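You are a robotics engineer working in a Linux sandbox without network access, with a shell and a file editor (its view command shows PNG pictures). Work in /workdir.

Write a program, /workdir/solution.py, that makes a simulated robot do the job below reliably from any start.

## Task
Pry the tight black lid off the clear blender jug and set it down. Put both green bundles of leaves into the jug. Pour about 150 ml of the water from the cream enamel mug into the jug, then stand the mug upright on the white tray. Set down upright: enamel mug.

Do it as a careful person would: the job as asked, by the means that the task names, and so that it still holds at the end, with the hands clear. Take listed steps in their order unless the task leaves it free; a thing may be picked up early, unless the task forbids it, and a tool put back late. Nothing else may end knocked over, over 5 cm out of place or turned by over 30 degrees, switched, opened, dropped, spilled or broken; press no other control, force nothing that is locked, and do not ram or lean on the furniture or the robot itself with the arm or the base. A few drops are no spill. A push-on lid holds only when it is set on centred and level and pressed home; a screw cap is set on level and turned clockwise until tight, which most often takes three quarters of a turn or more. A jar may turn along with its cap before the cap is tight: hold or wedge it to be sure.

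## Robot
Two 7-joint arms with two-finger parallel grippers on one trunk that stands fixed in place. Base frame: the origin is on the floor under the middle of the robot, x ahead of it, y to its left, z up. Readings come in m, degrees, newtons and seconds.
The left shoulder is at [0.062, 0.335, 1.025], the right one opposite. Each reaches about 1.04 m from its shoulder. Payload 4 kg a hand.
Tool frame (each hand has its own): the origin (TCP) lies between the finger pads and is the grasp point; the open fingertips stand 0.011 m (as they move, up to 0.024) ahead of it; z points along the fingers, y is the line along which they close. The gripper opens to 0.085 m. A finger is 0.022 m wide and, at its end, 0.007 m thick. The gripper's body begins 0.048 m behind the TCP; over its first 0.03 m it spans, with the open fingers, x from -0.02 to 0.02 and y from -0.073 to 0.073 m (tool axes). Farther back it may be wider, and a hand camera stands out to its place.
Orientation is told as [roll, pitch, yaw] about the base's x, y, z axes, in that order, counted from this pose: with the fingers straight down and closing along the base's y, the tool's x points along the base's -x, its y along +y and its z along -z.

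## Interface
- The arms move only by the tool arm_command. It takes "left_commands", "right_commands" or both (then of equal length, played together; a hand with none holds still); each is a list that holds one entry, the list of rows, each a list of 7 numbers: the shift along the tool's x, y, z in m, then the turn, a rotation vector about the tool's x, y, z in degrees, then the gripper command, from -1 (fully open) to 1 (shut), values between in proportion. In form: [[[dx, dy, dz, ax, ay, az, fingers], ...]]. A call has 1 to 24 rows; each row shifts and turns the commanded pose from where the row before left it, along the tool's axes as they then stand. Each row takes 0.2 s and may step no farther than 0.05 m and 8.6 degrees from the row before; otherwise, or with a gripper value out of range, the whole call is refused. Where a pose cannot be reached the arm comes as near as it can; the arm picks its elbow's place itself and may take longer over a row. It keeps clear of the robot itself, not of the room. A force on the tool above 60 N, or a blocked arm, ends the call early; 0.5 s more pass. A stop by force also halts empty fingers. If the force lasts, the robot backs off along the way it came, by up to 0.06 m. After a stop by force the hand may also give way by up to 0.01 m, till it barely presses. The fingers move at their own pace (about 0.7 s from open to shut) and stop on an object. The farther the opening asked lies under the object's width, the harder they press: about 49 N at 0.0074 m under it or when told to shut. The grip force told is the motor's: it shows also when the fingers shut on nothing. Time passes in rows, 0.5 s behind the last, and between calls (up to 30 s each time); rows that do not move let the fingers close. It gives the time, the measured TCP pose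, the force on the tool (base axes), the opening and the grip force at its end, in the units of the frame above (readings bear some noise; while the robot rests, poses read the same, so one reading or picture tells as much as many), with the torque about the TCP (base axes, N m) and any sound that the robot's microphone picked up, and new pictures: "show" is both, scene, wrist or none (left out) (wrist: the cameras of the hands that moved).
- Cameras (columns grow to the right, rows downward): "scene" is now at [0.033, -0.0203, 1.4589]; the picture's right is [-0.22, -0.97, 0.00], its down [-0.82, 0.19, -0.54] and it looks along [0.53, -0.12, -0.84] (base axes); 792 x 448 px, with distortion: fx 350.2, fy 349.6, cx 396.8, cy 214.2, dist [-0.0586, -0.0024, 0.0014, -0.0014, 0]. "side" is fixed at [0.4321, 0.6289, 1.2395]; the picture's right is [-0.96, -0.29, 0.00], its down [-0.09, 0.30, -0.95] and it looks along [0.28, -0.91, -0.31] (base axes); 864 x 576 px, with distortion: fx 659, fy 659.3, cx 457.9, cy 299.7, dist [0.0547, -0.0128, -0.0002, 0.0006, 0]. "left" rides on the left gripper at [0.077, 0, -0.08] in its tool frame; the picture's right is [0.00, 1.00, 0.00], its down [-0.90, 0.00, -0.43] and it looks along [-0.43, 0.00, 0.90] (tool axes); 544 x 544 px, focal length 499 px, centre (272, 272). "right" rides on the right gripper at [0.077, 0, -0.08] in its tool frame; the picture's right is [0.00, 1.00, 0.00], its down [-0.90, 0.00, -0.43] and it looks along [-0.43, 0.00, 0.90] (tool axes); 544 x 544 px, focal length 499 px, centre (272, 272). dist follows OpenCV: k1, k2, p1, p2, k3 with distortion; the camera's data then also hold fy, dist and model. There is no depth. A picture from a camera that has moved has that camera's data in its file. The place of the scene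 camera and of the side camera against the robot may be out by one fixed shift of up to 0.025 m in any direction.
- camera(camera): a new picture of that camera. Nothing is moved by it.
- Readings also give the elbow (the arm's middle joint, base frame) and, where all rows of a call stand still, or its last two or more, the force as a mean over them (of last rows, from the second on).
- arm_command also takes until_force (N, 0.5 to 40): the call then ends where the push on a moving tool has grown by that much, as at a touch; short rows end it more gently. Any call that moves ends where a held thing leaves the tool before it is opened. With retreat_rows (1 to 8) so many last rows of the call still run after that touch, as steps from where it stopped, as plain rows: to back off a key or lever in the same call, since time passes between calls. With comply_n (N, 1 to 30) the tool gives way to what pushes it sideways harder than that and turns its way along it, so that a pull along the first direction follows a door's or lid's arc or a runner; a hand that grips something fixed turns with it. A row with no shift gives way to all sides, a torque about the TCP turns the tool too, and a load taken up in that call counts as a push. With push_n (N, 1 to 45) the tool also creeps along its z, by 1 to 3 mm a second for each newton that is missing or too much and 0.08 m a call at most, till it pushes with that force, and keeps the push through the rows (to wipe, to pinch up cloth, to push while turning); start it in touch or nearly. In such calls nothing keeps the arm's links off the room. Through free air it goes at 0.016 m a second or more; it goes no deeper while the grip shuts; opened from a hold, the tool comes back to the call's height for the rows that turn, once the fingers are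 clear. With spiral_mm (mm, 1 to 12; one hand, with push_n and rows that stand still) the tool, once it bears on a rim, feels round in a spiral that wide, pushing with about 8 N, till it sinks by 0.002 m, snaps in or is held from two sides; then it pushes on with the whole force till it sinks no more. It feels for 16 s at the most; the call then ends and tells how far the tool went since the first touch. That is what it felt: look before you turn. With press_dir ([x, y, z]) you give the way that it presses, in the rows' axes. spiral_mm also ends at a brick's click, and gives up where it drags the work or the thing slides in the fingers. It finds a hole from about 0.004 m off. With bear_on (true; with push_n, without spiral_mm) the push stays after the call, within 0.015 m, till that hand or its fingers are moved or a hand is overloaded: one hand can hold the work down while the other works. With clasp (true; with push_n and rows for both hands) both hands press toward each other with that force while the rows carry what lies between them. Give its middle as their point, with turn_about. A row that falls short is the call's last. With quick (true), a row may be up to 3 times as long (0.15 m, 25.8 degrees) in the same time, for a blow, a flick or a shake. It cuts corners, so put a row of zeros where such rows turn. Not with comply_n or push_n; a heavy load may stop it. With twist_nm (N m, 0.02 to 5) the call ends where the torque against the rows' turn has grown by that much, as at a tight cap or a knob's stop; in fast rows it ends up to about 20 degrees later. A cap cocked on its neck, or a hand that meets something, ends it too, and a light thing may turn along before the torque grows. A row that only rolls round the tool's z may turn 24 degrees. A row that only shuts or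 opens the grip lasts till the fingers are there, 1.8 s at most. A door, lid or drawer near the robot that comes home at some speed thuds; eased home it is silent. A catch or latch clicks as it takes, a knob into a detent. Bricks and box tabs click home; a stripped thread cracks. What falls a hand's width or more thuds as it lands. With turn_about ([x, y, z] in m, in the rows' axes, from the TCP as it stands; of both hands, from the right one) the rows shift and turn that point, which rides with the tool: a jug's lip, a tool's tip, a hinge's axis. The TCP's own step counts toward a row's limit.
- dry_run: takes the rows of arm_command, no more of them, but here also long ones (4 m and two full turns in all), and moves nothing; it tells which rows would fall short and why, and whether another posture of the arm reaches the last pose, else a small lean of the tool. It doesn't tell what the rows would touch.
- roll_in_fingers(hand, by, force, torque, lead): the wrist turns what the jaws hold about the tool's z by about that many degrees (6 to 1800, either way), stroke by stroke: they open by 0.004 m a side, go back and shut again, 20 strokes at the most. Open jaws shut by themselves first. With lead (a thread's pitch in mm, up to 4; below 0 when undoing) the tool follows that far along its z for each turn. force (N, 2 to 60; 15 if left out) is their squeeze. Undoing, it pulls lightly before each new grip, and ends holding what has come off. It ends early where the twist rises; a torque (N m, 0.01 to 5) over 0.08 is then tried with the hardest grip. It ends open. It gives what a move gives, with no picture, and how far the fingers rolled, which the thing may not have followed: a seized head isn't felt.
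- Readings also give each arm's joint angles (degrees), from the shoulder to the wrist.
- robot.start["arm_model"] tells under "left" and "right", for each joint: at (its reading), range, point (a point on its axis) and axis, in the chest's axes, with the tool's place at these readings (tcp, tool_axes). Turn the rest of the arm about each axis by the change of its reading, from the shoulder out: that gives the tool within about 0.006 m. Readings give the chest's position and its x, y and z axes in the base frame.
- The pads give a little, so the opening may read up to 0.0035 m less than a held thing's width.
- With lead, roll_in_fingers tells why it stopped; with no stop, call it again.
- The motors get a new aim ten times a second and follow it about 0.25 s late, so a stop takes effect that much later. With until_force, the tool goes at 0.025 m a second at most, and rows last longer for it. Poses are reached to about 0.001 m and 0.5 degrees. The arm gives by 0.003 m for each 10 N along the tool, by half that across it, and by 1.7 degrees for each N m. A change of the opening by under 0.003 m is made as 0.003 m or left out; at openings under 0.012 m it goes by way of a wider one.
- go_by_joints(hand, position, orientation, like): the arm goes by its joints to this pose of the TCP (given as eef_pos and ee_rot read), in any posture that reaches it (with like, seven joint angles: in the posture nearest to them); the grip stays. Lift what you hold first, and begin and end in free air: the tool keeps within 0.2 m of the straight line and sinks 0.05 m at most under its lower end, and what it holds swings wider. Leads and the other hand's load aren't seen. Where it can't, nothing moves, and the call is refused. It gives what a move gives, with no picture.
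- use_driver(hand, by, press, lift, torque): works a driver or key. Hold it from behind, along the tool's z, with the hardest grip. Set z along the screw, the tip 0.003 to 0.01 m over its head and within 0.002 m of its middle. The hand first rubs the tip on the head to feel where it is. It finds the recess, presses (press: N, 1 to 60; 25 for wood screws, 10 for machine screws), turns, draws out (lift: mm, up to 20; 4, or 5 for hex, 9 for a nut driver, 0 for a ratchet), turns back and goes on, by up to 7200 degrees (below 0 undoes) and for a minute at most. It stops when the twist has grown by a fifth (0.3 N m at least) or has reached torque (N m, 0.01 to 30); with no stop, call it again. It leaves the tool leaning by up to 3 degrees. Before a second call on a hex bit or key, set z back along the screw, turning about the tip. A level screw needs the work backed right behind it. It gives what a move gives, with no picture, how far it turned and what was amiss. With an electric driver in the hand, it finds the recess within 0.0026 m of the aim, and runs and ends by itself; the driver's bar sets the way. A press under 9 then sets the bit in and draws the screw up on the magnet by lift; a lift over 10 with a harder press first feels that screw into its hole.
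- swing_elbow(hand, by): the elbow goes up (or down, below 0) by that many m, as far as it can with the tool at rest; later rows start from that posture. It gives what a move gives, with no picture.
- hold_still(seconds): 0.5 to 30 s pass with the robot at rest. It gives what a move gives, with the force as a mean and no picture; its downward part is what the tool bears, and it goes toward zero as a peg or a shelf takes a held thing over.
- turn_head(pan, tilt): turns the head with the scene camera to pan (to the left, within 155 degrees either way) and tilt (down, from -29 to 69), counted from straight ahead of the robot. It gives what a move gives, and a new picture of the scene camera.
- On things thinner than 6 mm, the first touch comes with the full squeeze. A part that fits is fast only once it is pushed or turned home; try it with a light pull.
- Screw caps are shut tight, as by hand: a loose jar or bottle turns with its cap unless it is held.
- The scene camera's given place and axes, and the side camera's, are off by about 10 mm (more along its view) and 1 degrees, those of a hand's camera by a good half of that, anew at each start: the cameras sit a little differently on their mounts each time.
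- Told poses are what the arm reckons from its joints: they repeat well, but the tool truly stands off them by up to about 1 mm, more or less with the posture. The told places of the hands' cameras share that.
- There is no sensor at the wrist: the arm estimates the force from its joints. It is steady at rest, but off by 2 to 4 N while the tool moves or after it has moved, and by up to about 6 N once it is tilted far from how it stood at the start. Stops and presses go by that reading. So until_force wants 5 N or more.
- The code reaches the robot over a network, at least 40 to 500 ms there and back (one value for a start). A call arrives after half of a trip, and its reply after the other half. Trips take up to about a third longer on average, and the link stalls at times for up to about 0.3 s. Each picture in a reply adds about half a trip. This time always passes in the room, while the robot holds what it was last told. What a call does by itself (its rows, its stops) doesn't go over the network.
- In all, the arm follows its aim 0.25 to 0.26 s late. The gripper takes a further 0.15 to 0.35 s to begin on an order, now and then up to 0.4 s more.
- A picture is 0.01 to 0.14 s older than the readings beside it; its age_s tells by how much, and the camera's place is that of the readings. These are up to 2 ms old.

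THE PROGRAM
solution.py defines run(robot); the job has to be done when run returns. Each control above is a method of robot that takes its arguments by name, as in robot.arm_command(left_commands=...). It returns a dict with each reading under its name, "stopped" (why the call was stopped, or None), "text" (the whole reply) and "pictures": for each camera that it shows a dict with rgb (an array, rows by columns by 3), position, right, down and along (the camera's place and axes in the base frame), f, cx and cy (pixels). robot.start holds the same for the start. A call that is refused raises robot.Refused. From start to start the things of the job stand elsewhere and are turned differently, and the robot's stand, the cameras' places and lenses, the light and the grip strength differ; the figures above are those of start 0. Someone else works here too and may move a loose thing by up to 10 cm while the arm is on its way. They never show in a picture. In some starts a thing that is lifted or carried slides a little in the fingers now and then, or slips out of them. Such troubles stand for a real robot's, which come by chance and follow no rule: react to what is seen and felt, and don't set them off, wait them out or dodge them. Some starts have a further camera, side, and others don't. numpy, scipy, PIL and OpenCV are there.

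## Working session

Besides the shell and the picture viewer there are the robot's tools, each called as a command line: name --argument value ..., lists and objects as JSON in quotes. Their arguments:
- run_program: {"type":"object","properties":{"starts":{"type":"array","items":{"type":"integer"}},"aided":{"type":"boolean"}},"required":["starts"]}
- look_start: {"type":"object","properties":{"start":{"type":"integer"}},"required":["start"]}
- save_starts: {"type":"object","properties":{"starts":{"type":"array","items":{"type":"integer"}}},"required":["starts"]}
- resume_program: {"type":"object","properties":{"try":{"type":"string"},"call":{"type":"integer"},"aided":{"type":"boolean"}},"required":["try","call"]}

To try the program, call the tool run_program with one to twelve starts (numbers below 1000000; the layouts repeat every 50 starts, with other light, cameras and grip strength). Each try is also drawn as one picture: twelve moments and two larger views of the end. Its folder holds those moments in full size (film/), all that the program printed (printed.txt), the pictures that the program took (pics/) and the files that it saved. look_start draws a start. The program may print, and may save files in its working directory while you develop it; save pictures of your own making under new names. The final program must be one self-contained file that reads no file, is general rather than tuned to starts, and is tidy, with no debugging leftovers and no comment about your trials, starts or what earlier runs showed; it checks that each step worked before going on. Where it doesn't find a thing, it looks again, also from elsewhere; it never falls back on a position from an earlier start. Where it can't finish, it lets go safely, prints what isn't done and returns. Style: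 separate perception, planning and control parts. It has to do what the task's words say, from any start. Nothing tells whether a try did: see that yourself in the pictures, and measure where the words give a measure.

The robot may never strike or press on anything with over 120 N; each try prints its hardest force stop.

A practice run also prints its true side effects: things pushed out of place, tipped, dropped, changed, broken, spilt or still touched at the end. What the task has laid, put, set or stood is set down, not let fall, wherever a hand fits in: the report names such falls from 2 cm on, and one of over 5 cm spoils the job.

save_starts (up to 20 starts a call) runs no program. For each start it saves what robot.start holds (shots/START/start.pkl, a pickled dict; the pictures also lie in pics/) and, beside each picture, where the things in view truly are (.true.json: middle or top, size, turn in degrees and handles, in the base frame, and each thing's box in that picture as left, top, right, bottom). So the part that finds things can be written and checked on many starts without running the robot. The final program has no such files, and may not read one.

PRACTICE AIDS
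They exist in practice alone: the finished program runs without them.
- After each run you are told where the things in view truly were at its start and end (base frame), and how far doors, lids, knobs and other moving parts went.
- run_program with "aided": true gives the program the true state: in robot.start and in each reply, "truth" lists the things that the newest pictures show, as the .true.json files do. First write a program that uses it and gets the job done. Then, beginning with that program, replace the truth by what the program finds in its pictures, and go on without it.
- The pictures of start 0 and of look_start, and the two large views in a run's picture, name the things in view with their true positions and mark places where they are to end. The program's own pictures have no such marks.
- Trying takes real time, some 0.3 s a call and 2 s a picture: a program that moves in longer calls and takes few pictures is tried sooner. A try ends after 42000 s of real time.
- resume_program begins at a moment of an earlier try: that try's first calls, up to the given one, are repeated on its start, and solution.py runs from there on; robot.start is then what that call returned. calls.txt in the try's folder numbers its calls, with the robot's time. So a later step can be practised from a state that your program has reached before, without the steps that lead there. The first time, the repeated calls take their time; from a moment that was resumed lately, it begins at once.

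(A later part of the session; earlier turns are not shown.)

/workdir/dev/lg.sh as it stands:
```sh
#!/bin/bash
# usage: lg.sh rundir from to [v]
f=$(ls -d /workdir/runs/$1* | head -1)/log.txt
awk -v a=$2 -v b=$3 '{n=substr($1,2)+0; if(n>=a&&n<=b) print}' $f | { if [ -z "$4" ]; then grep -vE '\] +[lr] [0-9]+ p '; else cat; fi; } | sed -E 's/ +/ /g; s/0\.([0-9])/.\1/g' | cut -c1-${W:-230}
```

```bash
cd /workdir; grep -n "draining" runs/044_start2/log.txt | sed -E 's/ +/ /g; s/TRUTH.*draining/draining/' | cut -c1-90; W=200 bash dev/lg.sh 044_start2 166 171 v | grep -v "find_";  W=210 bash dev/lg.sh 044_start2 212 238 v | grep -v "find_handle"
```

```text
1:[0 t=0] draining tray [ 0.772 -0.123 0. -163. 0. ]
271:[218 t=497] draining tray [ 0.695 0.003 0. -164. 0. ]
[167 t=353] travel [left, the mug] -> plan c=4.12 [P(.590,.115,.839 x@24 z@24/15), P(.665,.148,.817 x@24 z@24/15)] q=[ 53. 61. 0. 109. -79. -73. 10.] None cpu .8
[169 t=354] l 1 p [.5927 .1156 .8389] F [.6, -1.0, .5] open .0850 gap .0847 .1 
[170 t=358] l 17 p [.6677 .1497 .8168] F [1.2, -.2, -.2] open .0850 gap .0847 .1 
[171 t=359] l 1 p [.6676 .1498 .8167] F [1.2, .7, .1] open .0735 gap .0744 1.2 
[171 t=359] PRINT pour_water: the fingers did not close on the mug
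[171 t=359] == recover
[212 t=478] fit_held_mug [view212, P(.634,-.352,1.014 x@-61 z@165/-89)] -> [P(.637,-.354,1.013 x@-61 z@165/-89), .7579]
[212 t=478] find_water [view212, P(.637,-.354,1.013 x@-61 z@165/-89)] -> [33.18, P(.639,-.355,1.013 x@-61 z@155/-88), .42]
[212 t=478] measure_water [] -> 33.18 cpu .2
[212 t=478] PRINT Poured about 157 ml.
[212 t=478] == stand_mug
[212 t=478] reach the tray plan c=.81 [P(.629,-.347,1.071 x@-31 z@-30/16), P(.629,-.347,1.071 x@-31 z@-30/16), P(.739,-.033,1.071 x@-31 z@-30/17), P(.739,-.033,.833 x@-31 z@-30/17), P(.681,.000,.854 x@-31 z@-30
[213 t=484] TRUTH enamel cup [ .751 -.048 1.057 -57. 2. ]
[213 t=484] l 24 p [ .7387 -.0331 1.0706] F [-.1, .4, -4.2] open .0735 gap .0757 17.5 
[214 t=486] travel [right, a place to look from] -> plan c=.55 [P(.526,-.369,1.050 x@45 z@45/24)] q=[-42. 22. 0. 118. -76. 71. 137.] None cpu .0
[215 t=486] find_tray [view215, [ .771 -.1245 .764 ], [.12, .12]] -> [[ .7725 -.1185 -73.3 ], .6018]
[216 t=491] TRUTH enamel cup [ .744 -.043 .81 -61. 1. ]
[216 t=491] l 20 p [ .7411 -.0331 .8608] F [-1.8, .8, 1.0] open .0735 gap .0772 12.3 stopped in row 18 (left hand): the held thing left the tool; the commanded pose is now the measured one 
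[216 t=491] PRINT stand_mug: it slipped out of the fingers
[216 t=491] == recover
[217 t=492] == put_back
[218 t=497] TRUTH enamel cup [.68 .148 .815 2. 1. ] draining tray [ .695 .003 0. -164. 0. ]
[218 t=497] l 23 p [.6686 .1495 .8664] F [.5, -1.4, -1.2] open .0735 gap .0772 2.9 
[219 t=499] TRUTH enamel cup [.68 .147 .809 2. 1. ]
[219 t=499] l 12 p [.6692 .1485 .8603] F [.6, -.5, .8] open .0735 gap .0772 21.3 stopped in row 4 (left hand): the force on the tool changed by as much as was asked; the commanded pose now lies on the row's lin
[220 t=500] l 22 p [.6691 .1486 .8603] F [.9, -.6, 1.1] open .0735 gap .0772 2.8 stopped in row 5 (left hand): the force on the tool changed by as much as was asked; the commanded pose now lies on the row's lin
[221 t=501] l 1 p [.669 .1497 .8602] F [.6, -.6, .4] open .0850 gap .0851 .2 
[222 t=503] l 6 p [.611 .113 .8788] F [.8, -.1, -.6] open .0850 gap .0851 .0 
[222 t=503] == stand_mug
[225 t=515] travel [left, a place to look from] -> plan c=.70 [P(.697,.004,1.152 x@-60 z@-60/54)] q=[ 17. 38. -0. 44. -25. 71. 46.] None cpu .9
[226 t=515] find_tray [view226, [ .771 -.1245 .764 ], [.12, .12]] -> [[ .692 .0005 -74. ], .4473]
[227 t=518] travel [left, a place to look from] -> plan c=.45 [P(.641,.193,1.007 x@-45 z@-45/64)] q=[ 4. 27. -0. 84. -22. 50. 52.] None cpu .0
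[228 t=518] find_rim [view228, MUG, [.6801 .1535 .764 ]] -> [[.6654 .144 .764 ], .6982]
[230 t=528] travel [left, a place to look from] -> plan c=1.34 [P(.506,.101,1.029 x@15 z@15/38)] q=[ 54. 17. 0. 114. 69. 52. -116.] None cpu .0
[233 t=535] travel [left, a place to look from] -> plan c=1.14 [P(.548,.261,1.029 x@-45 z@-45/38)] q=[-18. 14. 0. 118. 107. -47. -64.] None cpu .0
[236 t=544] travel [left, a place to look from] -> plan c=1.10 [P(.548,.027,1.029 x@45 z@45/38)] q=[ 56. 42. 0. 70. 50. 85. -114.] None cpu .0
[237 t=544] == return_jug
[238 t=548] travel [right, a place to look from] -> plan c=.55 [P(.607,-.377,1.123 x@45 z@45/64)] q=[-18. 22. 0. 71. -24. 76. 67.] None cpu .0
```

```bash
cd /workdir; ls; wc -l src/*.py; cat src/h_job.py
```

```text
__pycache__
build.sh
dev
pics
runs
shots
solution.py
src
start0
    84 src/a_head.py
    94 src/b_geom.py
   383 src/c_perc.py
   308 src/d_plan.py
   443 src/e_task.py
   207 src/f_ctrl.py
   300 src/g_base.py
   474 src/h_job.py
  2293 total


# ======================================================================================
# The job
# ======================================================================================

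class Job(Workspace):
    """The steps of the job. Each starts from what is seen and held, so it can be tried again."""

    def __init__(self, robot):
        super().__init__(robot)
        self.moved_from = None         # where the jug stood, once the robot has moved it
        self.loaded = 0                # bundles in the jug
        self.water_at_start = None

    @property
    def home(self):
        return self.world.jug if self.moved_from is None else self.moved_from

    def survey(self):
        for hand in (self.right, self.left):
            self.calibrate(hand)
        self.locate_room()
        self.locate_mug()
        self.locate_tray()
        self.locate_bundles()

    @staticmethod
    def confirm(name, found, expected, tolerance=0.012):
        """How far a thing is seen off its expected place, if that is little enough to go on."""
        if found is None or distance_2d(found, expected) > tolerance:
            raise Failed(f"the {name} is not where it was")
        return at_height(found - expected, 0)

    def confirm_jug(self, hand):
        near = self.world.jug[:3, 3]
        return self.confirm("jug", self.sight_jug(hand.view(), near, 0.03), near)

    def confirm_watched_jug(self):
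        if self.watcher:
            foot = self.watch[2]
            self.confirm("jug", self.sight_jug(self.watcher.view(), foot, 0.03, partly_hidden=True), foot, 0.007)

    # ---- moving the jug ----

    def carry_plans(self, world, targets, others=()):
        grips, opening = ((knob_grips(world.seated_lid), KNOB_OPENING) if world.lid_on
                          else (rim_grips(world.jug), RIM_OPENING))
        solids = world.solids("jug") + BODY + list(others)
        for target in targets:
            yield from search(self.right.arm, self.right.joints, carry_options(world, grips, opening, target),
                              hand_balls(opening), solids)

    def carry_jug(self, targets):
        """Carry the jug low over the counter: by the knob while the lid is on, else by the rim."""
        hand, world = self.right, self.world
        opening, width = (KNOB_OPENING, 2 * KNOB_R) if world.lid_on else (RIM_OPENING, JUG.wall)
        self.park(self.left)
        hand.set_opening(KNOB_OPENING)
        plan = self.travel(hand, self.carry_plans(world, targets, self.other_arm(hand)), "the jug")
        hover, grip, raised, *onward, _, _ = plan.keys
        offset = self.confirm_jug(hand)
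        world.jug, hand.way_out = shifted(world.jug, offset), hover
        hand.set_opening(opening)
        hand.move(shifted(hover, offset))
        hand.feel_way(shifted(grip, offset))
        hand.shut_on("jug", world.jug, width)
        self.moved_from = self.home
        self.link.sounds.clear()
        try:
            for key in (shifted(raised, offset), *onward):
                hand.move(key, step=0.008, turn_step=4)
                if world.lid_on and self.link.heard("pop"):
                    break
        finally:
            world.jug = world.settled(hand.pose @ hand.held)
            popped = world.lid_on and self.link.heard("pop")
            if not popped and hand.grips_something:
                hand.lower_to_touch((hand.aim @ hand.held)[2, 3] - world.jug[2, 3])
            hand.way_out = backed_off(hand.pose, 0.07)
        if popped:
            return self.lift_lid()
        hand.let_go(opening)
        self.locate_jug()

    def workable(self, place):
        """Whether all that is left to do can be done with the jug here, and it can go home."""
        world = replace(self.world, jug=place)
        opened = replace(world, lid_on=False)
        stays = place is self.world.jug and not world.lid_on
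        return bool((not world.lid_on or first(self.pry_plans(world)))
                    and (stays or self.is_home(place) or first(self.carry_plans(opened, near_home(self.home))))
                    and (self.loaded == 2 or self.bundle_hand(opened))
                    and first(self.mug_plans(opened)))

    def bring_jug(self):
        """Move the jug to where the left hand can work on it, unless it stands there."""
        if self.workable(self.world.jug):
            return
        for place in itertools.islice(work_places(self.world, self.left.arm.shoulder), 40):
            if first(self.carry_plans(self.world, [place])) and self.workable(place):
                return self.carry_jug([place])
        raise NoWay("there is no place to work on the jug")

    def is_home(self, pose):
        distance, angle = separation(pose, self.home)
        return distance < 0.025 and angle < 22

    def return_jug(self):
        if self.moved_from is None:
            return
        self.stand_aside(self.left)
        self.locate_jug()
        if not self.is_home(self.world.jug):
            self.carry_jug(near_home(self.home))
        if not self.is_home(self.world.jug):
            raise Failed("the jug is not back in its place")

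    # ---- the lid ----

    def pry_plans(self, world):
        """Plans for the left hand on the jug's handle; their detail is some for the right on the knob."""
        left, right = self.left, self.right
        holds = search(left.arm, left.joints, approach(handle_grips(world.jug), 0.07),
                       hand_balls(HANDLE_OPENING), world.solids("jug handle") + BODY)
        for hold in itertools.islice(holds, 12):
            solids = world.solids("jug lid", "jug inside") + BODY + left.arm.solids(hold.last, HANDLE_OPENING)
            pulls = search(right.arm, right.joints, lid_pries(world.seated_lid), hand_balls(KNOB_OPENING), solids)
            pulls = list(itertools.islice(pulls, 6))
            if pulls:
                yield replace(hold, detail=pulls)

    def pry_lid(self):
        """Hold the jug down by its handle and lever the lid off by its knob."""
        left, right, world = self.left, self.right, self.world
        if world.lid_on:
            self.stand_aside(left)
            self.locate_jug()
            self.bring_jug()
        if not world.lid_on:
            return
        self.stand_aside(right)
        left.set_opening(HANDLE_OPENING)
        right.set_opening(KNOB_OPENING)
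        hold = self.travel(left, self.pry_plans(world), "the jug's handle")
        pull = self.travel(right, iter(hold.detail), "the lid")
        left.way_out, right.way_out = hold.keys[0], pull.keys[0]
        left.feel_way(shifted(hold.keys[1], self.confirm_jug(right)))
        left.shut_on("handle", world.jug, 2 * JUG.bar_r)
        offset = self.confirm_jug(right)
        world.jug = shifted(world.jug, offset)
        right.move(shifted(pull.keys[0], offset))
        right.feel_way(shifted(pull.keys[1], offset))
        right.shut_on("jug", world.jug, 2 * KNOB_R)
        if not right.pull_toward(shifted(pull.keys[2], offset), 48):
            raise Failed("the lid did not come off")
        self.lift_lid()

    def lift_lid(self):
        """Raise the lid that has come loose, and let go of the jug."""
        left, right, world = self.left, self.right, self.world
        world.lid_on, right.way_out = False, None
        right.load, right.held = "lid", shifted(right.held, JUG.height * right.held[:3, 2])
        rise = world.seated_lid[2, 3] + 0.03 - (right.aim @ right.held)[2, 3]
        right.move(shifted(right.aim, max(rise, 0.005) * UP), step=0.006)
        if left.load:
            left.let_go(HANDLE_OPENING)
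            left.draw_back()

    def take_loose_lid(self):
        hand, world = self.right, self.world
        hand.set_opening(KNOB_OPENING)
        hover, grip, raised = self.reach(hand, lid_lifts(world.lid), "the lid", ("lid",)).keys
        place, clarity = find_lid(hand.view(), world.lid[:3, 3], (0.03, 0.03))
        offset = self.confirm("lid", place if clarity > 0.33 else None, world.lid[:3, 3])
        hand.way_out = hover
        hand.move(shifted(hover, offset))
        hand.feel_way(shifted(grip, offset))
        hand.shut_on("lid", shifted(world.lid, offset), 2 * KNOB_R)
        hand.way_out, world.lid = None, None
        hand.move(shifted(raised, offset), step=0.006)

    def set_lid_down(self):
        hand, world = self.right, self.world
        if hand.load != "lid":
            self.stand_aside(self.left)
            with suppress(Missing):
                self.locate_lid()
                if not lies_well(world, self.home):
                    self.take_loose_lid()
        if hand.load == "lid":
            options = placing_options(hand.aim, hand.held, lid_places(world, self.home)[:150], 0,
                                      (0, -30, 30, -60, 60))
            plan = self.reach(hand, options, "a place for the lid", from_here=True)
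            hand.move(*plan.keys[1:-1], step=0.015, turn_step=4)
            hand.lower_to_touch(0.012)
            world.lid, hand.way_out = make_pose(plan.detail), plan.keys[-1]
            hand.let_go(KNOB_OPENING)
            hand.draw_back()
            self.confirm("lid", find_lid(hand.view(), plan.detail, (0.03, 0.03))[0], plan.detail)
        self.watch_jug(hand)

    # ---- the bundles ----

    def bundle_plans(self, world, hand, others=()):
        """Plans for taking a bundle in a way that lets it be put into the jug."""
        options = [option for bundle in world.bundles for option in fitting_grips(world, bundle)]
        insertable = {}
        for plan in search(hand.arm, hand.joints, options, hand_balls(BUNDLE_OPENING),
                           world.solids("bundles") + BODY + list(others)):
            held = plan.detail[1]
            slant = tuple(held[:3, 0].round(1))
            if slant not in insertable:
                insertable[slant] = first(self.insertion_plans(world, hand, held, others))
            if insertable[slant]:
                yield plan

    @staticmethod
    def insertion_plans(world, hand, held, others):
        return search(hand.arm, hand.joints, insertion_options(world, held), hand_balls(BUNDLE_OPENING),
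                      world.solids("jug inside") + BODY + list(others))

    def bundle_hand(self, world):
        """The hand that can put a bundle into the jug, if either can."""
        return first(hand for hand in (self.left, self.right) if first(self.bundle_plans(world, hand)))

    def take_bundle(self, hand):
        world = self.world
        hand.set_opening(BUNDLE_OPENING)
        plan = self.make_way(hand, partial(self.bundle_plans, world, hand), "a bundle")
        (bundle, held), (hover, grip) = plan.detail, plan.keys
        middle = bundle[:3, 3]
        seen = [pose[:3, 3] for pose in self.sight_bundles(hand.view(), middle, (0.15, 0.15))]
        self.confirm("bundle", min(seen, key=lambda point: distance_2d(point, middle), default=None), middle)
        hand.way_out = hover
        hand.feel_way(grip)
        hand.close_gently(0.0495, 0.033)
        hand.tighten(SOFT_SQUEEZE)
        hand.take("bundle", hand.pose @ held)
        hand.way_out, world.bundles = None, [pose for pose in world.bundles if pose is not bundle]
        hand.move(shifted(grip, 0.03 * UP), step=0.006)
        hand.tighten(SLACK_SQUEEZE)
        hand.move(shifted(hover, 0.04 * UP), step=0.012)

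    def insert_bundle(self, hand):
        planner = partial(self.insertion_plans, self.world, hand, hand.held)
        above, deep = self.make_way(hand, planner, "the jug's mouth").keys
        hand.tighten(SLACK_SQUEEZE)
        self.confirm_watched_jug()
        hand.way_out = above
        hand.move(deep, step=0.005, until_force=6)
        if above[2, 3] - hand.aim[2, 3] < 0.06:
            raise Failed("the bundle did not go in")
        hand.let_go(BUNDLE_OPENING)
        self.link.wait(0.5)
        hand.draw_back()

    def bundle_lies_about(self):
        with suppress(Missing):
            self.locate_bundles()
            return True
        return False

    def load_bundle(self):
        world = self.world
        if not self.watcher:
            self.watch_jug(self.right)
        self.locate_bundles()
        self.bring_jug()
        hand = self.bundle_hand(world) or self.left
        self.watch_jug(self.other(hand))
        before = len(world.low_leaves)
        self.take_bundle(hand)
        self.insert_bundle(hand)
        self.watch = None
        self.watch_jug(self.right)
        if len(world.low_leaves) < before + 400 and (not self.loaded or self.bundle_lies_about()):
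            raise Failed("the bundle is not in the jug")
        self.loaded += 1

    # ---- the water ----

    def mug_plans(self, world, others=()):
        """Plans for taking the mug in a way that lets it be poured from and stood on the tray."""
        arm, fingers = self.left.arm, hand_balls(FULL_OPENING)
        solids = world.solids("mug", "bundles") + BODY + list(others)
        for plan in itertools.islice(search(arm, self.left.joints, mug_grips(world.mug), fingers,
                                            solids + handle_solids(MUG, world.mug)), 12):
            held, start = np.linalg.inv(plan.keys[1]) @ world.mug, shifted(plan.keys[1], 0.02 * UP)
            balls = np.vstack([fingers, carried(MUG_BALLS, held)])
            pour = first(search(arm, plan.last, pour_options(world, start, held, 80), balls, solids, True))
            placing = pour and first(search(arm, pour.last, self.mug_placings(world, pour.keys[-1], held),
                                            balls, solids, True))
            if placing:
                yield replace(plan, cost=plan.cost + pour.cost + placing.cost / 2)

    def mug_placings(self, world, start, held):
        return placing_options(start, held, mug_places(world, self.home)[::2], 0.85, (0, 30, -30, 60, -60, 90))

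    def take_mug(self):
        def planner(others):
            return sorted(itertools.islice(self.mug_plans(world, others), 6), key=lambda plan: plan.cost)

        hand, world = self.left, self.world
        hand.set_opening(FULL_OPENING)
        hover, grip = self.make_way(hand, planner, "the mug").keys
        hand.way_out = hover
        hand.settle(hover)
        foot, clarity = find_rim(hand.view(), MUG, world.mug[:3, 3], (0.03, 0.03))
        offset = self.confirm("mug", foot if clarity > 0.3 else None, world.mug[:3, 3])
        hand.move(shifted(hover, offset))
        hand.feel_way(shifted(grip, offset))
        hand.shut_on("mug", shifted(world.mug, offset), 0.078, press=0.0045)
        hand.way_out, world.mug = None, None
        hand.move(shifted(hand.aim, 0.02 * UP), step=0.005)

    def measure_water(self):
        """How much is in the held mug, once it has come to rest; also notes how the mug now sits."""
        hand = self.left
        for _ in range(3):
            self.link.wait(2.0)
            view = hand.view()
            mug, lip_clarity = fit_held_mug(view, hand.pose @ hand.held)
            amount, mug, clarity = find_water(view, mug)
            if lip_clarity > 0.25 and clarity > 0.3:
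                hand.held = np.linalg.inv(hand.pose) @ mug
                return amount
        raise Failed("the water's level does not show")

    def tip_mug(self, pour, amount, tilt):
        """Tip the mug briskly until the water is near its lip, then slowly; wait; and right it."""
        hand, brim = self.left, max(tilt_keeping(amount) - 8, 4)
        if MUG.height - np.linalg.inv(hand.held)[2, 3] < 0.01:
            raise Failed("the mug has slid too far in the fingers")
        self.confirm_watched_jug()
        try:
            hand.move(*map(pour.tool_pose, [*np.arange(0, brim, 4), *np.arange(brim, tilt, 0.6), tilt]))
            self.link.wait(2.5)
        finally:
            tilt = np.degrees(np.arccos(np.clip((hand.pose @ hand.held)[2, 2], -1, 1)))
            hand.move(*map(pour.tool_pose, np.linspace(tilt, 0, 16)))

    def pour_down_to(self, to_keep):
        """Pour in rounds, reading the level in the mug after each; returns what is left in it."""
        hand, lag = self.left, POUR_LAG
        options = pour_options(self.world, hand.aim, hand.held, tilt_keeping(to_keep) + lag + 2)
        plan = self.reach(hand, options, "pour", from_here=True)
        hand.move(*plan.keys[1:3], step=0.015, turn_step=3)
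        amount = self.measure_water()
        for reserve in (0.5 * WATER_TOLERANCE, 0, 0):
            tilt = tilt_keeping(to_keep + reserve) + lag
            self.tip_mug(replace(plan.detail, held=hand.held), amount, tilt)
            amount = self.measure_water()
            if amount < to_keep + WATER_TOLERANCE:
                return amount
            lag = min(tilt - tilt_keeping(amount), 10)
        raise Failed("too little water ran out")

    def pour_water(self):
        self.watch_jug(self.right)
        self.locate_mug()
        self.bring_jug()
        self.watch_jug(self.right)
        self.take_mug()
        amount = self.measure_water()
        self.water_at_start = self.water_at_start or amount
        to_keep = max(self.water_at_start - WATER_ML, 0)
        if amount > to_keep + WATER_TOLERANCE:
            amount = self.pour_down_to(to_keep)
        print(f"Poured about {self.water_at_start - amount:.0f} ml.")

    def tray_has_moved(self):
        """Look at the tray with the free hand, and take over its place if that is a new one."""
        middle = self.world.tray[:3, 3]
        with suppress(NoWay):
            tray = self.sight_tray(self.look(self.right, middle, (0.55, 0.62, 0.48), (45, 55, 38), 45), middle)
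            if tray is not None and distance_2d(tray[:3, 3], middle) > 0.015:
                self.world.tray = tray
                return True
        return False

    def mug_is_on_tray(self):
        self.locate_mug()
        return self.world.inside_tray(self.world.mug[:3, 3]) > MUG.foot_r

    def stand_mug(self):
        hand, world = self.left, self.world
        if hand.load != "mug":
            self.locate_tray()
            if self.mug_is_on_tray():
                return
            self.take_mug()
        for _ in range(2):
            plan = self.reach(hand, self.mug_placings(world, hand.aim, hand.held), "the tray", from_here=True)
            hand.move(*plan.keys[1:3], step=0.015, turn_step=3)
            if not self.tray_has_moved():
                break
        hand.move(plan.keys[3], step=0.012)
        hand.lower_to_touch(0.012)
        world.mug, hand.way_out = world.settled(hand.pose @ hand.held), backed_off(hand.pose, 0.07)
        hand.let_go(FULL_OPENING)
        if not self.mug_is_on_tray():
            raise Failed("the mug is not on the tray")

    # ---- when something goes wrong ----

    def put_back(self, hand):
        """Set what the hand holds down where it was taken from."""
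        over = shifted(hand.origin, 0.05 * UP)
        hand.draw_back()
        if hand.load == "bundle":
            self.reach(hand, [Option([over])], "where it took the bundle")
        else:
            level = max(over[2, 3], hand.aim[2, 3])
            hand.move(*(make_pose(at_height(pose[:3, 3], level), pose[:3, :3]) for pose in (hand.aim, over)),
                      over, step=0.015, turn_step=3)
        hand.lower_to_touch(0.05)

    def empty_hand(self, hand):
        """Leave the hand empty and clear of things, and note where its load has got to."""
        world = self.world
        if hand.load in ("bundle", "mug", "lid") and hand.grips_something:
            with suppress(Slipped):
                self.put_back(hand)
        if hand.load in ("bundle", "mug", "lid"):
            pose = world.settled(hand.pose @ hand.held)
            if hand.load == "bundle":
                world.bundles = [shifted(pose, BUNDLE_R * UP), *world.bundles]
            else:
                setattr(world, hand.load, pose)
            if hand.way_out is None and hand.pose[2, 3] < 1.02:
                hand.way_out = backed_off(hand.pose, 0.07)
        if hand.load or hand.grips_something:
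            hand.let_go(hand.gap + (0.012 if hand.load == "bundle" else 0.022))
        hand.draw_back()

    def recover(self):
        self.watch = None
        self.link.wait(0.5)
        for hand in (self.right, self.left):
            for _ in range(2):
                with suppress(Failed):
                    self.empty_hand(hand)
                    break

    def attempt(self, step, tries=4):
        for setbacks in range(tries):
            self.setbacks = setbacks
            try:
                step()
                return True
            except Exception as trouble:
                print(f"{step.__name__}: {trouble}")
                self.recover()
        return False

    def clear_hands(self):
        for hand in (self.left, self.right):
            self.park(hand)


def run(robot):
    job = Job(robot)
    steps = [("find the things", job.survey),
             ("pry the lid off", job.pry_lid),
             ("set the lid down", job.set_lid_down),
             ("put the first bundle in", job.load_bundle),
             ("put the second bundle in", job.load_bundle),
             ("pour the water", job.pour_water),
             ("stand the mug on the tray", job.stand_mug)]
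    undone = [name for name, _ in itertools.dropwhile(lambda step: job.attempt(step[1]), steps)]
    undone += [name for name, step in (("put the jug back in its place", job.return_jug),
                                       ("take the hands clear", job.clear_hands)) if not job.attempt(step)]
    print("Not done: " + "; ".join(undone) if undone else "All done.")
```

```bash
cd /workdir; cat src/f_ctrl.py src/g_base.py
```

```text
# ======================================================================================
# Control
# ======================================================================================
SOFT_SQUEEZE = 7.5             # newtons; the jaws' least step adds about as much again
SLACK_SQUEEZE = 5.0            # a soft grip that has eased to this is tightened anew


class Link:
    """The robot's calls, its newest readings and the sounds that it has heard."""

    def __init__(self, robot):
        self.robot, self.readings, self.sounds = robot, robot.start, []

    def call(self, name, **arguments):
        try:
            reply = getattr(self.robot, name)(**arguments)
        except self.robot.Refused as refusal:
            raise Refused(f"{name} was refused: {refusal}") from None
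        if "left_eef_pos" in reply:
            self.readings = reply
        if reply.get("heard"):
            self.sounds.append(str(reply["heard"]))
        return reply

    def heard(self, sound):
        return any(sound in heard for heard in self.sounds)

    def wait(self, seconds):
        self.call("hold_still", seconds=seconds)


class Hand:
    """One arm with its gripper and camera. It keeps track of the commanded pose, its aim."""

    LEVEL_DOWN = np.diag([-1.0, 1.0, -1.0])        # the tool's axes at roll = pitch = yaw = 0

    def __init__(self, link, side):
        self.link, self.side = link, side
        self.arm = Arm(link.readings["arm_model"][side], np.array(link.readings["chest position"]))
        self.aim, self.opening = self.pose, FULL_OPENING
        self.mount_error = np.eye(4)
        self.load, self.held = None, None          # what it holds, and that thing's pose in the tool
        self.origin = None                         # the tool's pose when it took that thing
        self.way_out = None                        # where to draw back to from among the things

    def read(self, name):
        return np.array(self.link.readings[f"{self.side}_{name}"], float)

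    @property
    def pose(self):
        axes = Rotation.from_euler("xyz", self.read("ee_rot"), degrees=True).as_matrix()
        return make_pose(self.read("eef_pos"), axes @ self.LEVEL_DOWN)

    @property
    def joints(self):
        return self.read("joint angles")

    @property
    def gap(self):
        return float(self.read("finger_gap"))

    @property
    def squeeze(self):
        return float(self.read("grip_force"))

    @property
    def grips_something(self):
        return self.squeeze > 0.8 and self.gap > 0.002

    def take(self, load, pose):
        self.load, self.held, self.origin = load, np.linalg.inv(self.pose) @ pose, self.pose

    def picture(self):
        return self.link.call("camera", camera=self.side)["pictures"][self.side]

    def view(self):
        return View(self.picture(), self.mount_error)

    def send(self, steps, openings, **options):
        """Play rows of a step and an opening. Returns whether a touch that was asked for ended them."""
        fingers = np.clip(1 - 2 * np.broadcast_to(openings, len(steps)) / FULL_OPENING, -1, 1)
        rows = np.column_stack([steps, fingers]).tolist()
        reply = self.link.call("arm_command", **{f"{self.side}_commands": [rows]}, **options)
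        stop = reply["stopped"]
        short = any("out of reach" in key for key in reply)
        if stop or short:
            self.aim = self.pose
        if stop and "left the tool" in stop:
            raise Slipped("it slipped out of the fingers")
        if short or (stop and "as was asked" not in stop):
            raise Failed(stop or f"the {self.side} arm fell short of a pose")
        return bool(stop)

    def move(self, *keys, step=0.03, turn_step=6.0, **options):
        """Go straight from key pose to key pose; step and turn_step, per row, set the pace."""
        poses = densify(np.array([self.aim, *keys]), step, turn_step)
        changes = np.linalg.inv(poses[:-1]) @ poses[1:]
        steps = np.column_stack([changes[:, :3, 3],
                                 Rotation.from_matrix(changes[:, :3, :3]).as_rotvec(degrees=True)])
        for index in range(0, len(steps), 24):
            self.aim = poses[min(index + 24, len(steps))]
            if self.send(steps[index:index + 24], self.opening, **options):
                return True
        return False

    def settle(self, pose):
        """In free air, take out what the tool stands off this pose."""
        distance, angle = separation(self.pose, pose)
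        if distance > 0.0012 or angle > 0.8:
            self.aim = self.pose
            self.move(pose, step=0.01, turn_step=3)
        self.aim = pose

    def set_opening(self, *openings):
        self.opening = openings[-1]
        self.send(np.zeros((len(openings), 6)), openings)

    def go_by_joints(self, route, pose):
        """Follow a route of postures to a pose."""
        for joints in route[1:-1]:
            self.hop(joints, self.arm.forward(joints)[2])
        self.hop(route[-1], pose)

    def hop(self, joints, pose):
        """Go to a posture; the way is halved while it is long or bent, or the robot refuses it."""
        way = np.linspace(self.joints, joints, 9)
        tools, swing = self.arm.forward(way)[2], np.abs(way[-1] - way[0]).max()
        if swing < 90 and tools[:, 2, 3].min() > tools[[0, -1], 2, 3].min() - 0.03:
            angles = Rotation.from_matrix(pose[:3, :3] @ self.LEVEL_DOWN).as_euler("xyz", degrees=True)
            try:
                stop = self.link.call("go_by_joints", hand=self.side, position=pose[:3, 3].tolist(),
                                      orientation=angles.tolist(), like=joints.tolist())["stopped"]
            except Refused:
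                if swing < 20:
                    return self.move(pose)
            else:
                self.aim = self.pose if stop else pose
                if stop:
                    raise (Slipped if "left the tool" in stop else Failed)(stop)
                return
        self.hop(way[4], tools[4])
        self.hop(joints, pose)

    def feel_way(self, *keys):
        """Move among the things; a touch ends the step."""
        if self.move(*keys, step=0.005, turn_step=2, until_force=9):
            raise Failed(f"the {self.side} hand touched something on its way")

    def shut_on(self, load, pose, width, press=0.012):
        self.set_opening(max(width - press, 0))
        if abs(self.gap - width) > 0.005 or self.squeeze < 10:
            raise Failed(f"the fingers did not close on the {load}")
        self.take(load, pose)

    def close_gently(self, widest, narrowest):
        """Meet a soft thing. The jaws' least step is 3 mm, so finer ones go back and forth."""
        self.set_opening(widest)
        while self.squeeze < 1.2 or self.gap < self.opening + 0.0004:
            if self.opening < narrowest:
                raise Failed("the fingers closed on nothing")
            with suppress(Slipped):
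                self.set_opening(self.opening + 0.0032, self.opening - 0.0008)

    def tighten(self, squeeze):
        """Hold a soft thing just firmly enough to carry it."""
        while self.squeeze < squeeze:
            if not self.grips_something:
                raise Slipped("it is not between the fingers")
            self.set_opening(self.opening - 0.0031)

    def pull_toward(self, pose, limit):
        """Pull on what is held until it gives, or ease off at this force; whether it gave."""
        self.link.sounds.clear()
        seated, resting = self.aim, self.read("ft_force")[2]
        for stage in densify(np.array([seated, pose]), 0.003, 1.5)[1:]:
            self.move(stage, step=0.0015, turn_step=0.75)
            pull = resting - self.read("ft_force")[2]
            if self.link.heard("pop") or (self.pose[2, 3] > seated[2, 3] + 0.02 and pull < 6):
                return True
            if pull > limit:
                break
        self.move(seated, step=0.003, turn_step=1.5)
        return False

    def lower_to_touch(self, drop):
        """Lower a held thing until it rests; it is expected to after this drop."""
        level = self.aim[2, 3] - drop
        if drop > 0.008:
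            self.move(shifted(self.aim, (0.006 - drop) * UP), step=0.004, until_force=6)
        for _ in range(4):
            before = self.aim[2, 3]
            if not self.move(shifted(self.aim, -0.03 * UP), step=0.0014, until_force=5):
                break
            if self.aim[2, 3] < level + 0.002 or self.aim[2, 3] > before - 0.002:
                return
        raise Failed("nothing was felt under the held thing")

    def let_go(self, opening):
        self.load, self.held = None, None
        with suppress(Slipped):
            self.set_opening(min(opening, FULL_OPENING))

    def draw_back(self):
        way_out, self.way_out = self.way_out, None
        if way_out is not None:
            self.move(way_out, step=0.012, turn_step=3)


class Workspace:
    """The two hands and the world's model: going places and finding things."""

    def __init__(self, robot):
        self.link = Link(robot)
        self.left, self.right = Hand(self.link, "left"), Hand(self.link, "right")
        self.world = World()
        self.random = np.random.default_rng(0)
        self.setbacks = 0              # failed tries at the present step
        self.watch = None              # a hand with its camera on the jug, its pose and what it saw

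    # ---- going places ----

    def other(self, hand):
        return self.left if hand is self.right else self.right

    def other_arm(self, hand):
        other = self.other(hand)
        return other.arm.solids(other.joints, other.gap)

    def balls(self, hand):
        """The hand as it is, with what it holds."""
        load = {"lid": LID_BALLS, "mug": MUG_BALLS, "bundle": BUNDLE_BALLS}.get(hand.load)
        return np.vstack([hand_balls(hand.gap)] + ([] if load is None else [carried(load, hand.held)]))

    def travel(self, hand, plans, what):
        """Go through free air to the start of the first plan that has a way there.

        After a setback, the plans that would come first are put last, so that it isn't repeated."""
        hand.draw_back()
        solids = self.world.solids() + BODY + self.other_arm(hand)
        put_last = list(itertools.islice(plans, 2 * self.setbacks))
        for plan in itertools.chain(itertools.islice(plans, 6), put_last):
            route = find_route(hand.arm, hand.joints, plan.first, self.balls(hand), solids, self.random)
            if route:
                hand.go_by_joints(route, plan.keys[0])
                return plan
        raise NoWay(f"the {hand.side} arm has no way to {what}")

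    def make_way(self, hand, planner, what, from_here=False):
        """Choose a plan and, unless it starts from here, go to its start.

        The planner is given the other arm's solids. If none of its plans will do, that arm makes room."""
        while True:
            with suppress(NoWay):
                plans = iter(planner(self.other_arm(hand)))
                plan = first(plans) if from_here else self.travel(hand, plans, what)
                if plan:
                    return plan
            if self.other(hand).load or not self.park(self.other(hand)):
                raise NoWay(f"the {hand.side} arm has no way to {what}")

    def reach(self, hand, options, what, without=(), from_here=False):
        def planner(others):
            return search(hand.arm, hand.joints, options, self.balls(hand),
                          self.world.solids(*without) + BODY + others, from_here)

        return self.make_way(hand, planner, what, from_here)

    def park(self, hand):
        """Take the hand out to its side, where its camera sees only the floor; whether it moved."""
        side = 1 if hand is self.left else -1
        pose = make_pose([0.24, 0.9 * side, 1.08], tool_axes(72 * side, 45))
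        away = separation(hand.pose, pose)[0] > 0.02
        if away:
            self.travel(hand, search(hand.arm, hand.joints, [Option([pose])], self.balls(hand), BODY), "rest")
        return away

    def stand_aside(self, hand):
        """Take a free hand that is near the jug back to in front of its shoulder."""
        side = 1 if hand is self.left else -1
        if not hand.load and distance_2d(hand.pose[:3, 3], self.world.jug[:3, 3]) < 0.35:
            self.reach(hand, [Option([make_pose([0.42, y * side, 1.12], tool_axes(azimuth * side, 50))], -y)
                              for y in (0.25, 0.4) for azimuth in (-45, -15, 15)], "a place to wait")

    def calibrate(self, hand):
        self.park(hand)
        shots = []
        for opening in (0.025, 0.06, FULL_OPENING):
            hand.set_opening(opening)
            shots.append((hand.picture(), hand.pose, hand.gap))
        hand.mount_error = fit_mount_error(shots)

    # ---- finding things ----

    def look(self, hand, target, distances, dips, azimuth=None):
        hand.draw_back()
        if not hand.load and hand.opening < FULL_OPENING:
            hand.set_opening(FULL_OPENING)
        self.reach(hand, look_options(target, distances, dips, azimuth), "a place to look from")
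        return hand.view()

    def overview(self, pan=-5):
        """The head's view of the whole counter, with free hands out of the way."""
        for hand in (self.left, self.right):
            if not hand.load:
                self.park(hand)
        return View(self.link.call("turn_head", pan=pan, tilt=42)["pictures"]["scene"])

    def locate(self, name, near, spot, inspect):
        """Inspect the place where a thing should be; failing that, spot it anew from the head."""
        for pan, dips in ((-5, (85, 75, 65, 55)), (8, (70, 60, 80, 50)), (-18, (55, 45, 65))):
            for fresh in ([False, True] if near is not None else [True]):
                near = spot(self.overview(pan)) if fresh else near
                with suppress(NoWay):
                    found = None if near is None else inspect(near, dips)
                    if found is not None:
                        return found
            near = None
        raise Missing(f"the {name} was not found")

    @property
    def counter(self):
        """The middle of the counter's free part, and its half size."""
        return (self.world.front + 0.22, self.world.oven_side + 0.55), (0.21, 0.58)

    def with_handle(self, hand, vessel, view, foot, known):
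        """A vessel's pose; known is its last one, if any.

        One that is new or has moved is looked at from more sides until its handle is clear."""
        sightings = [(view, foot)]
        yaw, lead = find_handle(vessel, sightings)
        if known is not None and distance_2d(foot, known[:3, 3]) < 0.012:
            last = azimuth_of(known[:3, 0])
            return standing_pose(foot, yaw if lead > 0.35 and abs(wrap(yaw - last)) < 25 else last)
        for azimuth in (0, -45, 45):
            if lead < 0.35:
                middle = foot + 0.7 * vessel.height * UP
                sightings.append((self.look(hand, middle, (0.36, 0.42), (50, 60), azimuth), foot))
                yaw, lead = find_handle(vessel, sightings)
        if lead > 0.2:
            return standing_pose(foot, yaw)
        return None if known is None else make_pose(foot, known[:3, :3])

    def locate_room(self):
        """The counter, the oven and the wooden box, and roughly where all the rest is."""
        world, view = self.world, self.overview()
        world.front = find_counter_front(view)
        oven_side = find_oven_side(view, world.front, -0.55, 0.25)
        world.oven_side = oven_side + 0.05
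        middle, half = self.counter
        tray, _ = find_tray(view, middle, half)
        box, _ = find_box(view, (middle[0], 0.4), (0.15, 0.3))
        world.mug = make_pose(at_height(spot_mug(view, middle, half)[0], COUNTER_Z))
        world.jug = make_pose(at_height(self.spot_jug(view), COUNTER_Z))
        world.tray = standing_pose(at_height(tray, TRAY_FLOOR_Z), tray[2])
        world.bundles = self.sight_bundles(view, middle, half)

        corner = np.array([world.front + 0.25, world.oven_side + 0.2, COUNTER_Z])
        world.front = find_counter_front(self.look(self.right, corner, (0.58, 0.64), (55, 60), -15))
        rear_edge = np.array([world.front + OVEN_BACK, oven_side, 0.96])
        view = self.look(self.right, rear_edge, (0.6, 0.66), (25, 30), -25)
        world.oven_side = find_oven_side(view, world.front, oven_side, 0.08)
        view = self.look(self.left, at_height(box, BOX_TOP_Z), (0.45, 0.5), (70, 60, 50))
        box, _ = find_box(view, box, (0.06, 0.06))
        world.box = standing_pose(at_height(box, COUNTER_Z), box[2])

    def sight_tray(self, view, near):
        place, clarity = find_tray(view, near, (0.12, 0.12))
        return standing_pose(at_height(place, TRAY_FLOOR_Z), place[2]) if clarity > 0.3 else None

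    def locate_tray(self):
        def inspect(near, dips):
            view = self.look(self.left, at_height(near, COUNTER_Z), (0.52, 0.58, 0.46), np.array(dips) - 10)
            return self.sight_tray(view, near)

        self.world.tray = self.locate("tray", self.world.tray[:3, 3],
                                      lambda view: find_tray(view, *self.counter)[0], inspect)

    def spot_jug(self, view):
        middle, half = self.counter
        if self.world.lid_on:
            return find_lid(view, at_height(middle, COUNTER_Z + JUG.height), half)[0]
        return find_rim(view, JUG, at_height(middle, COUNTER_Z), half)[0]

    def sight_jug(self, view, near, span, partly_hidden=False):
        """The jug's foot if it shows clearly in this view, else None."""
        if self.world.lid_on:
            place, clarity = find_lid(view, near + JUG.height * UP, (span, span))
            return self.world.on_surface(place) if clarity > 0.33 else None
        place, clarity = find_rim(view, JUG, near, (span, span))
        return self.world.on_surface(place) if clarity > (0.18 if partly_hidden else 0.28) else None

    def locate_jug(self):
        """Find the jug from above; returns the view that shows it."""
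        world, known = self.world, self.world.jug if self.world.surveyed else None

        def inspect(near, dips):
            near = world.on_surface(near)
            world.jug = make_pose(near, world.jug[:3, :3])
            view = self.look(self.right, near + (JUG.height + 0.015) * UP, (0.27, 0.23, 0.32), dips)
            foot = self.sight_jug(view, near, 0.12)
            if foot is None:
                return None
            world.jug = make_pose(foot, world.jug[:3, :3])
            pose = self.with_handle(self.right, JUG, view, foot, known)
            return None if pose is None else (pose, view)

        world.jug, view = self.locate("jug", world.jug[:3, 3], self.spot_jug, inspect)
        world.surveyed = True
        return view

    @property
    def watcher(self):
        """The hand that still has its camera on the open jug, if any."""
        if self.watch and separation(self.watch[0].pose, self.watch[1])[0] < 0.005:
            return self.watch[0]
        return None

    def look_at_mouth(self, hand, azimuths):
        """A slanting view that shows the open jug where it should be, and its foot in that view."""
        near = self.world.jug[:3, 3]
        for azimuth in azimuths:
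            view = self.look(hand, near + JUG.height * UP, (0.36, 0.42, 0.3), (45, 55, 65), azimuth)
            foot = self.sight_jug(view, near, 0.03, partly_hidden=not self.world.bundles)
            if foot is not None and distance_2d(foot, near) < 0.012:
                return view, foot
        raise Failed("the open jug does not show from the side")

    def watch_jug(self, hand):
        """Find the open jug and the leaves in it, and leave this hand's camera on it."""
        if self.watcher is hand:
            return
        self.stand_aside(self.left)
        views = [self.locate_jug()]
        if hand is self.left:
            self.stand_aside(self.right)
        elif not self.world.bundles:
            views.append(self.look_at_mouth(hand, (-45, -15))[0])
        view, foot = self.look_at_mouth(hand, (45, 15, 75) if hand is self.right else (-45, -15, -75))
        self.world.leaves = find_leaves([*views, view], self.world.jug)
        self.watch = hand, hand.pose, foot

    def locate_lid(self):
        """Find the loose lid, on the jug's rim or lower down."""
        world = self.world

        def inspect(near, dips):
            for level in (world.seated_lid[:3, 3], world.on_surface(near)):
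                view = self.look(self.right, level + LID_HEIGHT * UP, (0.32, 0.27, 0.38), dips)
                place, clarity = find_lid(view, level, (0.06, 0.06) if level[2] > 0.9 else (0.16, 0.16))
                if clarity > 0.33:
                    return make_pose(place if level[2] > 0.9 else world.on_surface(place))
            return None

        def spot(view):
            return find_lid(view, at_height(self.counter[0], COUNTER_Z), self.counter[1])[0]

        world.lid = self.locate("lid", world.lid[:3, 3], spot, inspect)

    def locate_mug(self):
        world, known = self.world, self.world.mug if self.world.surveyed else None

        def inspect(near, dips):
            near = world.on_surface(near)
            world.mug = make_pose(near, world.mug[:3, :3])
            view = self.look(self.left, near + MUG.height * UP, (0.26, 0.22, 0.32), dips)
            foot, clarity = find_rim(view, MUG, near, (0.12, 0.12))
            return self.with_handle(self.left, MUG, view, foot, known) if clarity > 0.45 else None

        world.mug = self.locate("mug", world.mug[:3, 3], lambda view: spot_mug(view, *self.counter)[0], inspect)

    def sight_bundles(self, view, near, half):
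        """The poses of the bundles that lie about; what shows through the jug doesn't count."""
        height = self.world.on_surface(near)[2] + BUNDLE_R
        places = find_bundles(view, at_height(near, height), half, self.world.jug)
        return [standing_pose(self.world.on_surface(place) + BUNDLE_R * UP, place[2]) for place in places]

    def nearest_hand(self, point):
        return self.left if point[1] > -0.12 else self.right

    def locate_bundles(self):
        """Look where the bundles should be, then from the head, then all along the counter."""
        world = self.world

        def middle_of(poses):
            close = [pose[:3, 3] for pose in poses if distance_2d(pose[:3, 3], poses[0][:3, 3]) < 0.12]
            return np.mean(close, axis=0) if close else None

        def inspect(near, dips):
            view = self.look(self.nearest_hand(near), near, (0.3, 0.26, 0.36), dips)
            return self.sight_bundles(view, near, (0.2, 0.2)) or None

        def sweep():
            for y, azimuth in itertools.product(world.jug[1, 3] + np.array([0, 0.3, -0.2, 0.6]), (-45, 45)):
                spot = np.array([world.front + 0.25, max(y, world.oven_side + 0.15), COUNTER_Z])
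                with suppress(NoWay):
                    view = self.look(self.nearest_hand(spot), spot, (0.5, 0.56), (70, 60, 50), azimuth)
                    near = middle_of(self.sight_bundles(view, spot, (0.25, 0.3)))
                    if near is not None:
                        return inspect(near, (85, 75, 65, 55)) or self.sight_bundles(view, near, (0.2, 0.2))
            raise Missing("no bundle was found")

        try:
            world.bundles = self.locate("bundle", middle_of(world.bundles),
                                        lambda view: middle_of(self.sight_bundles(view, *self.counter)), inspect)
        except Missing:
            world.bundles = sweep()
```

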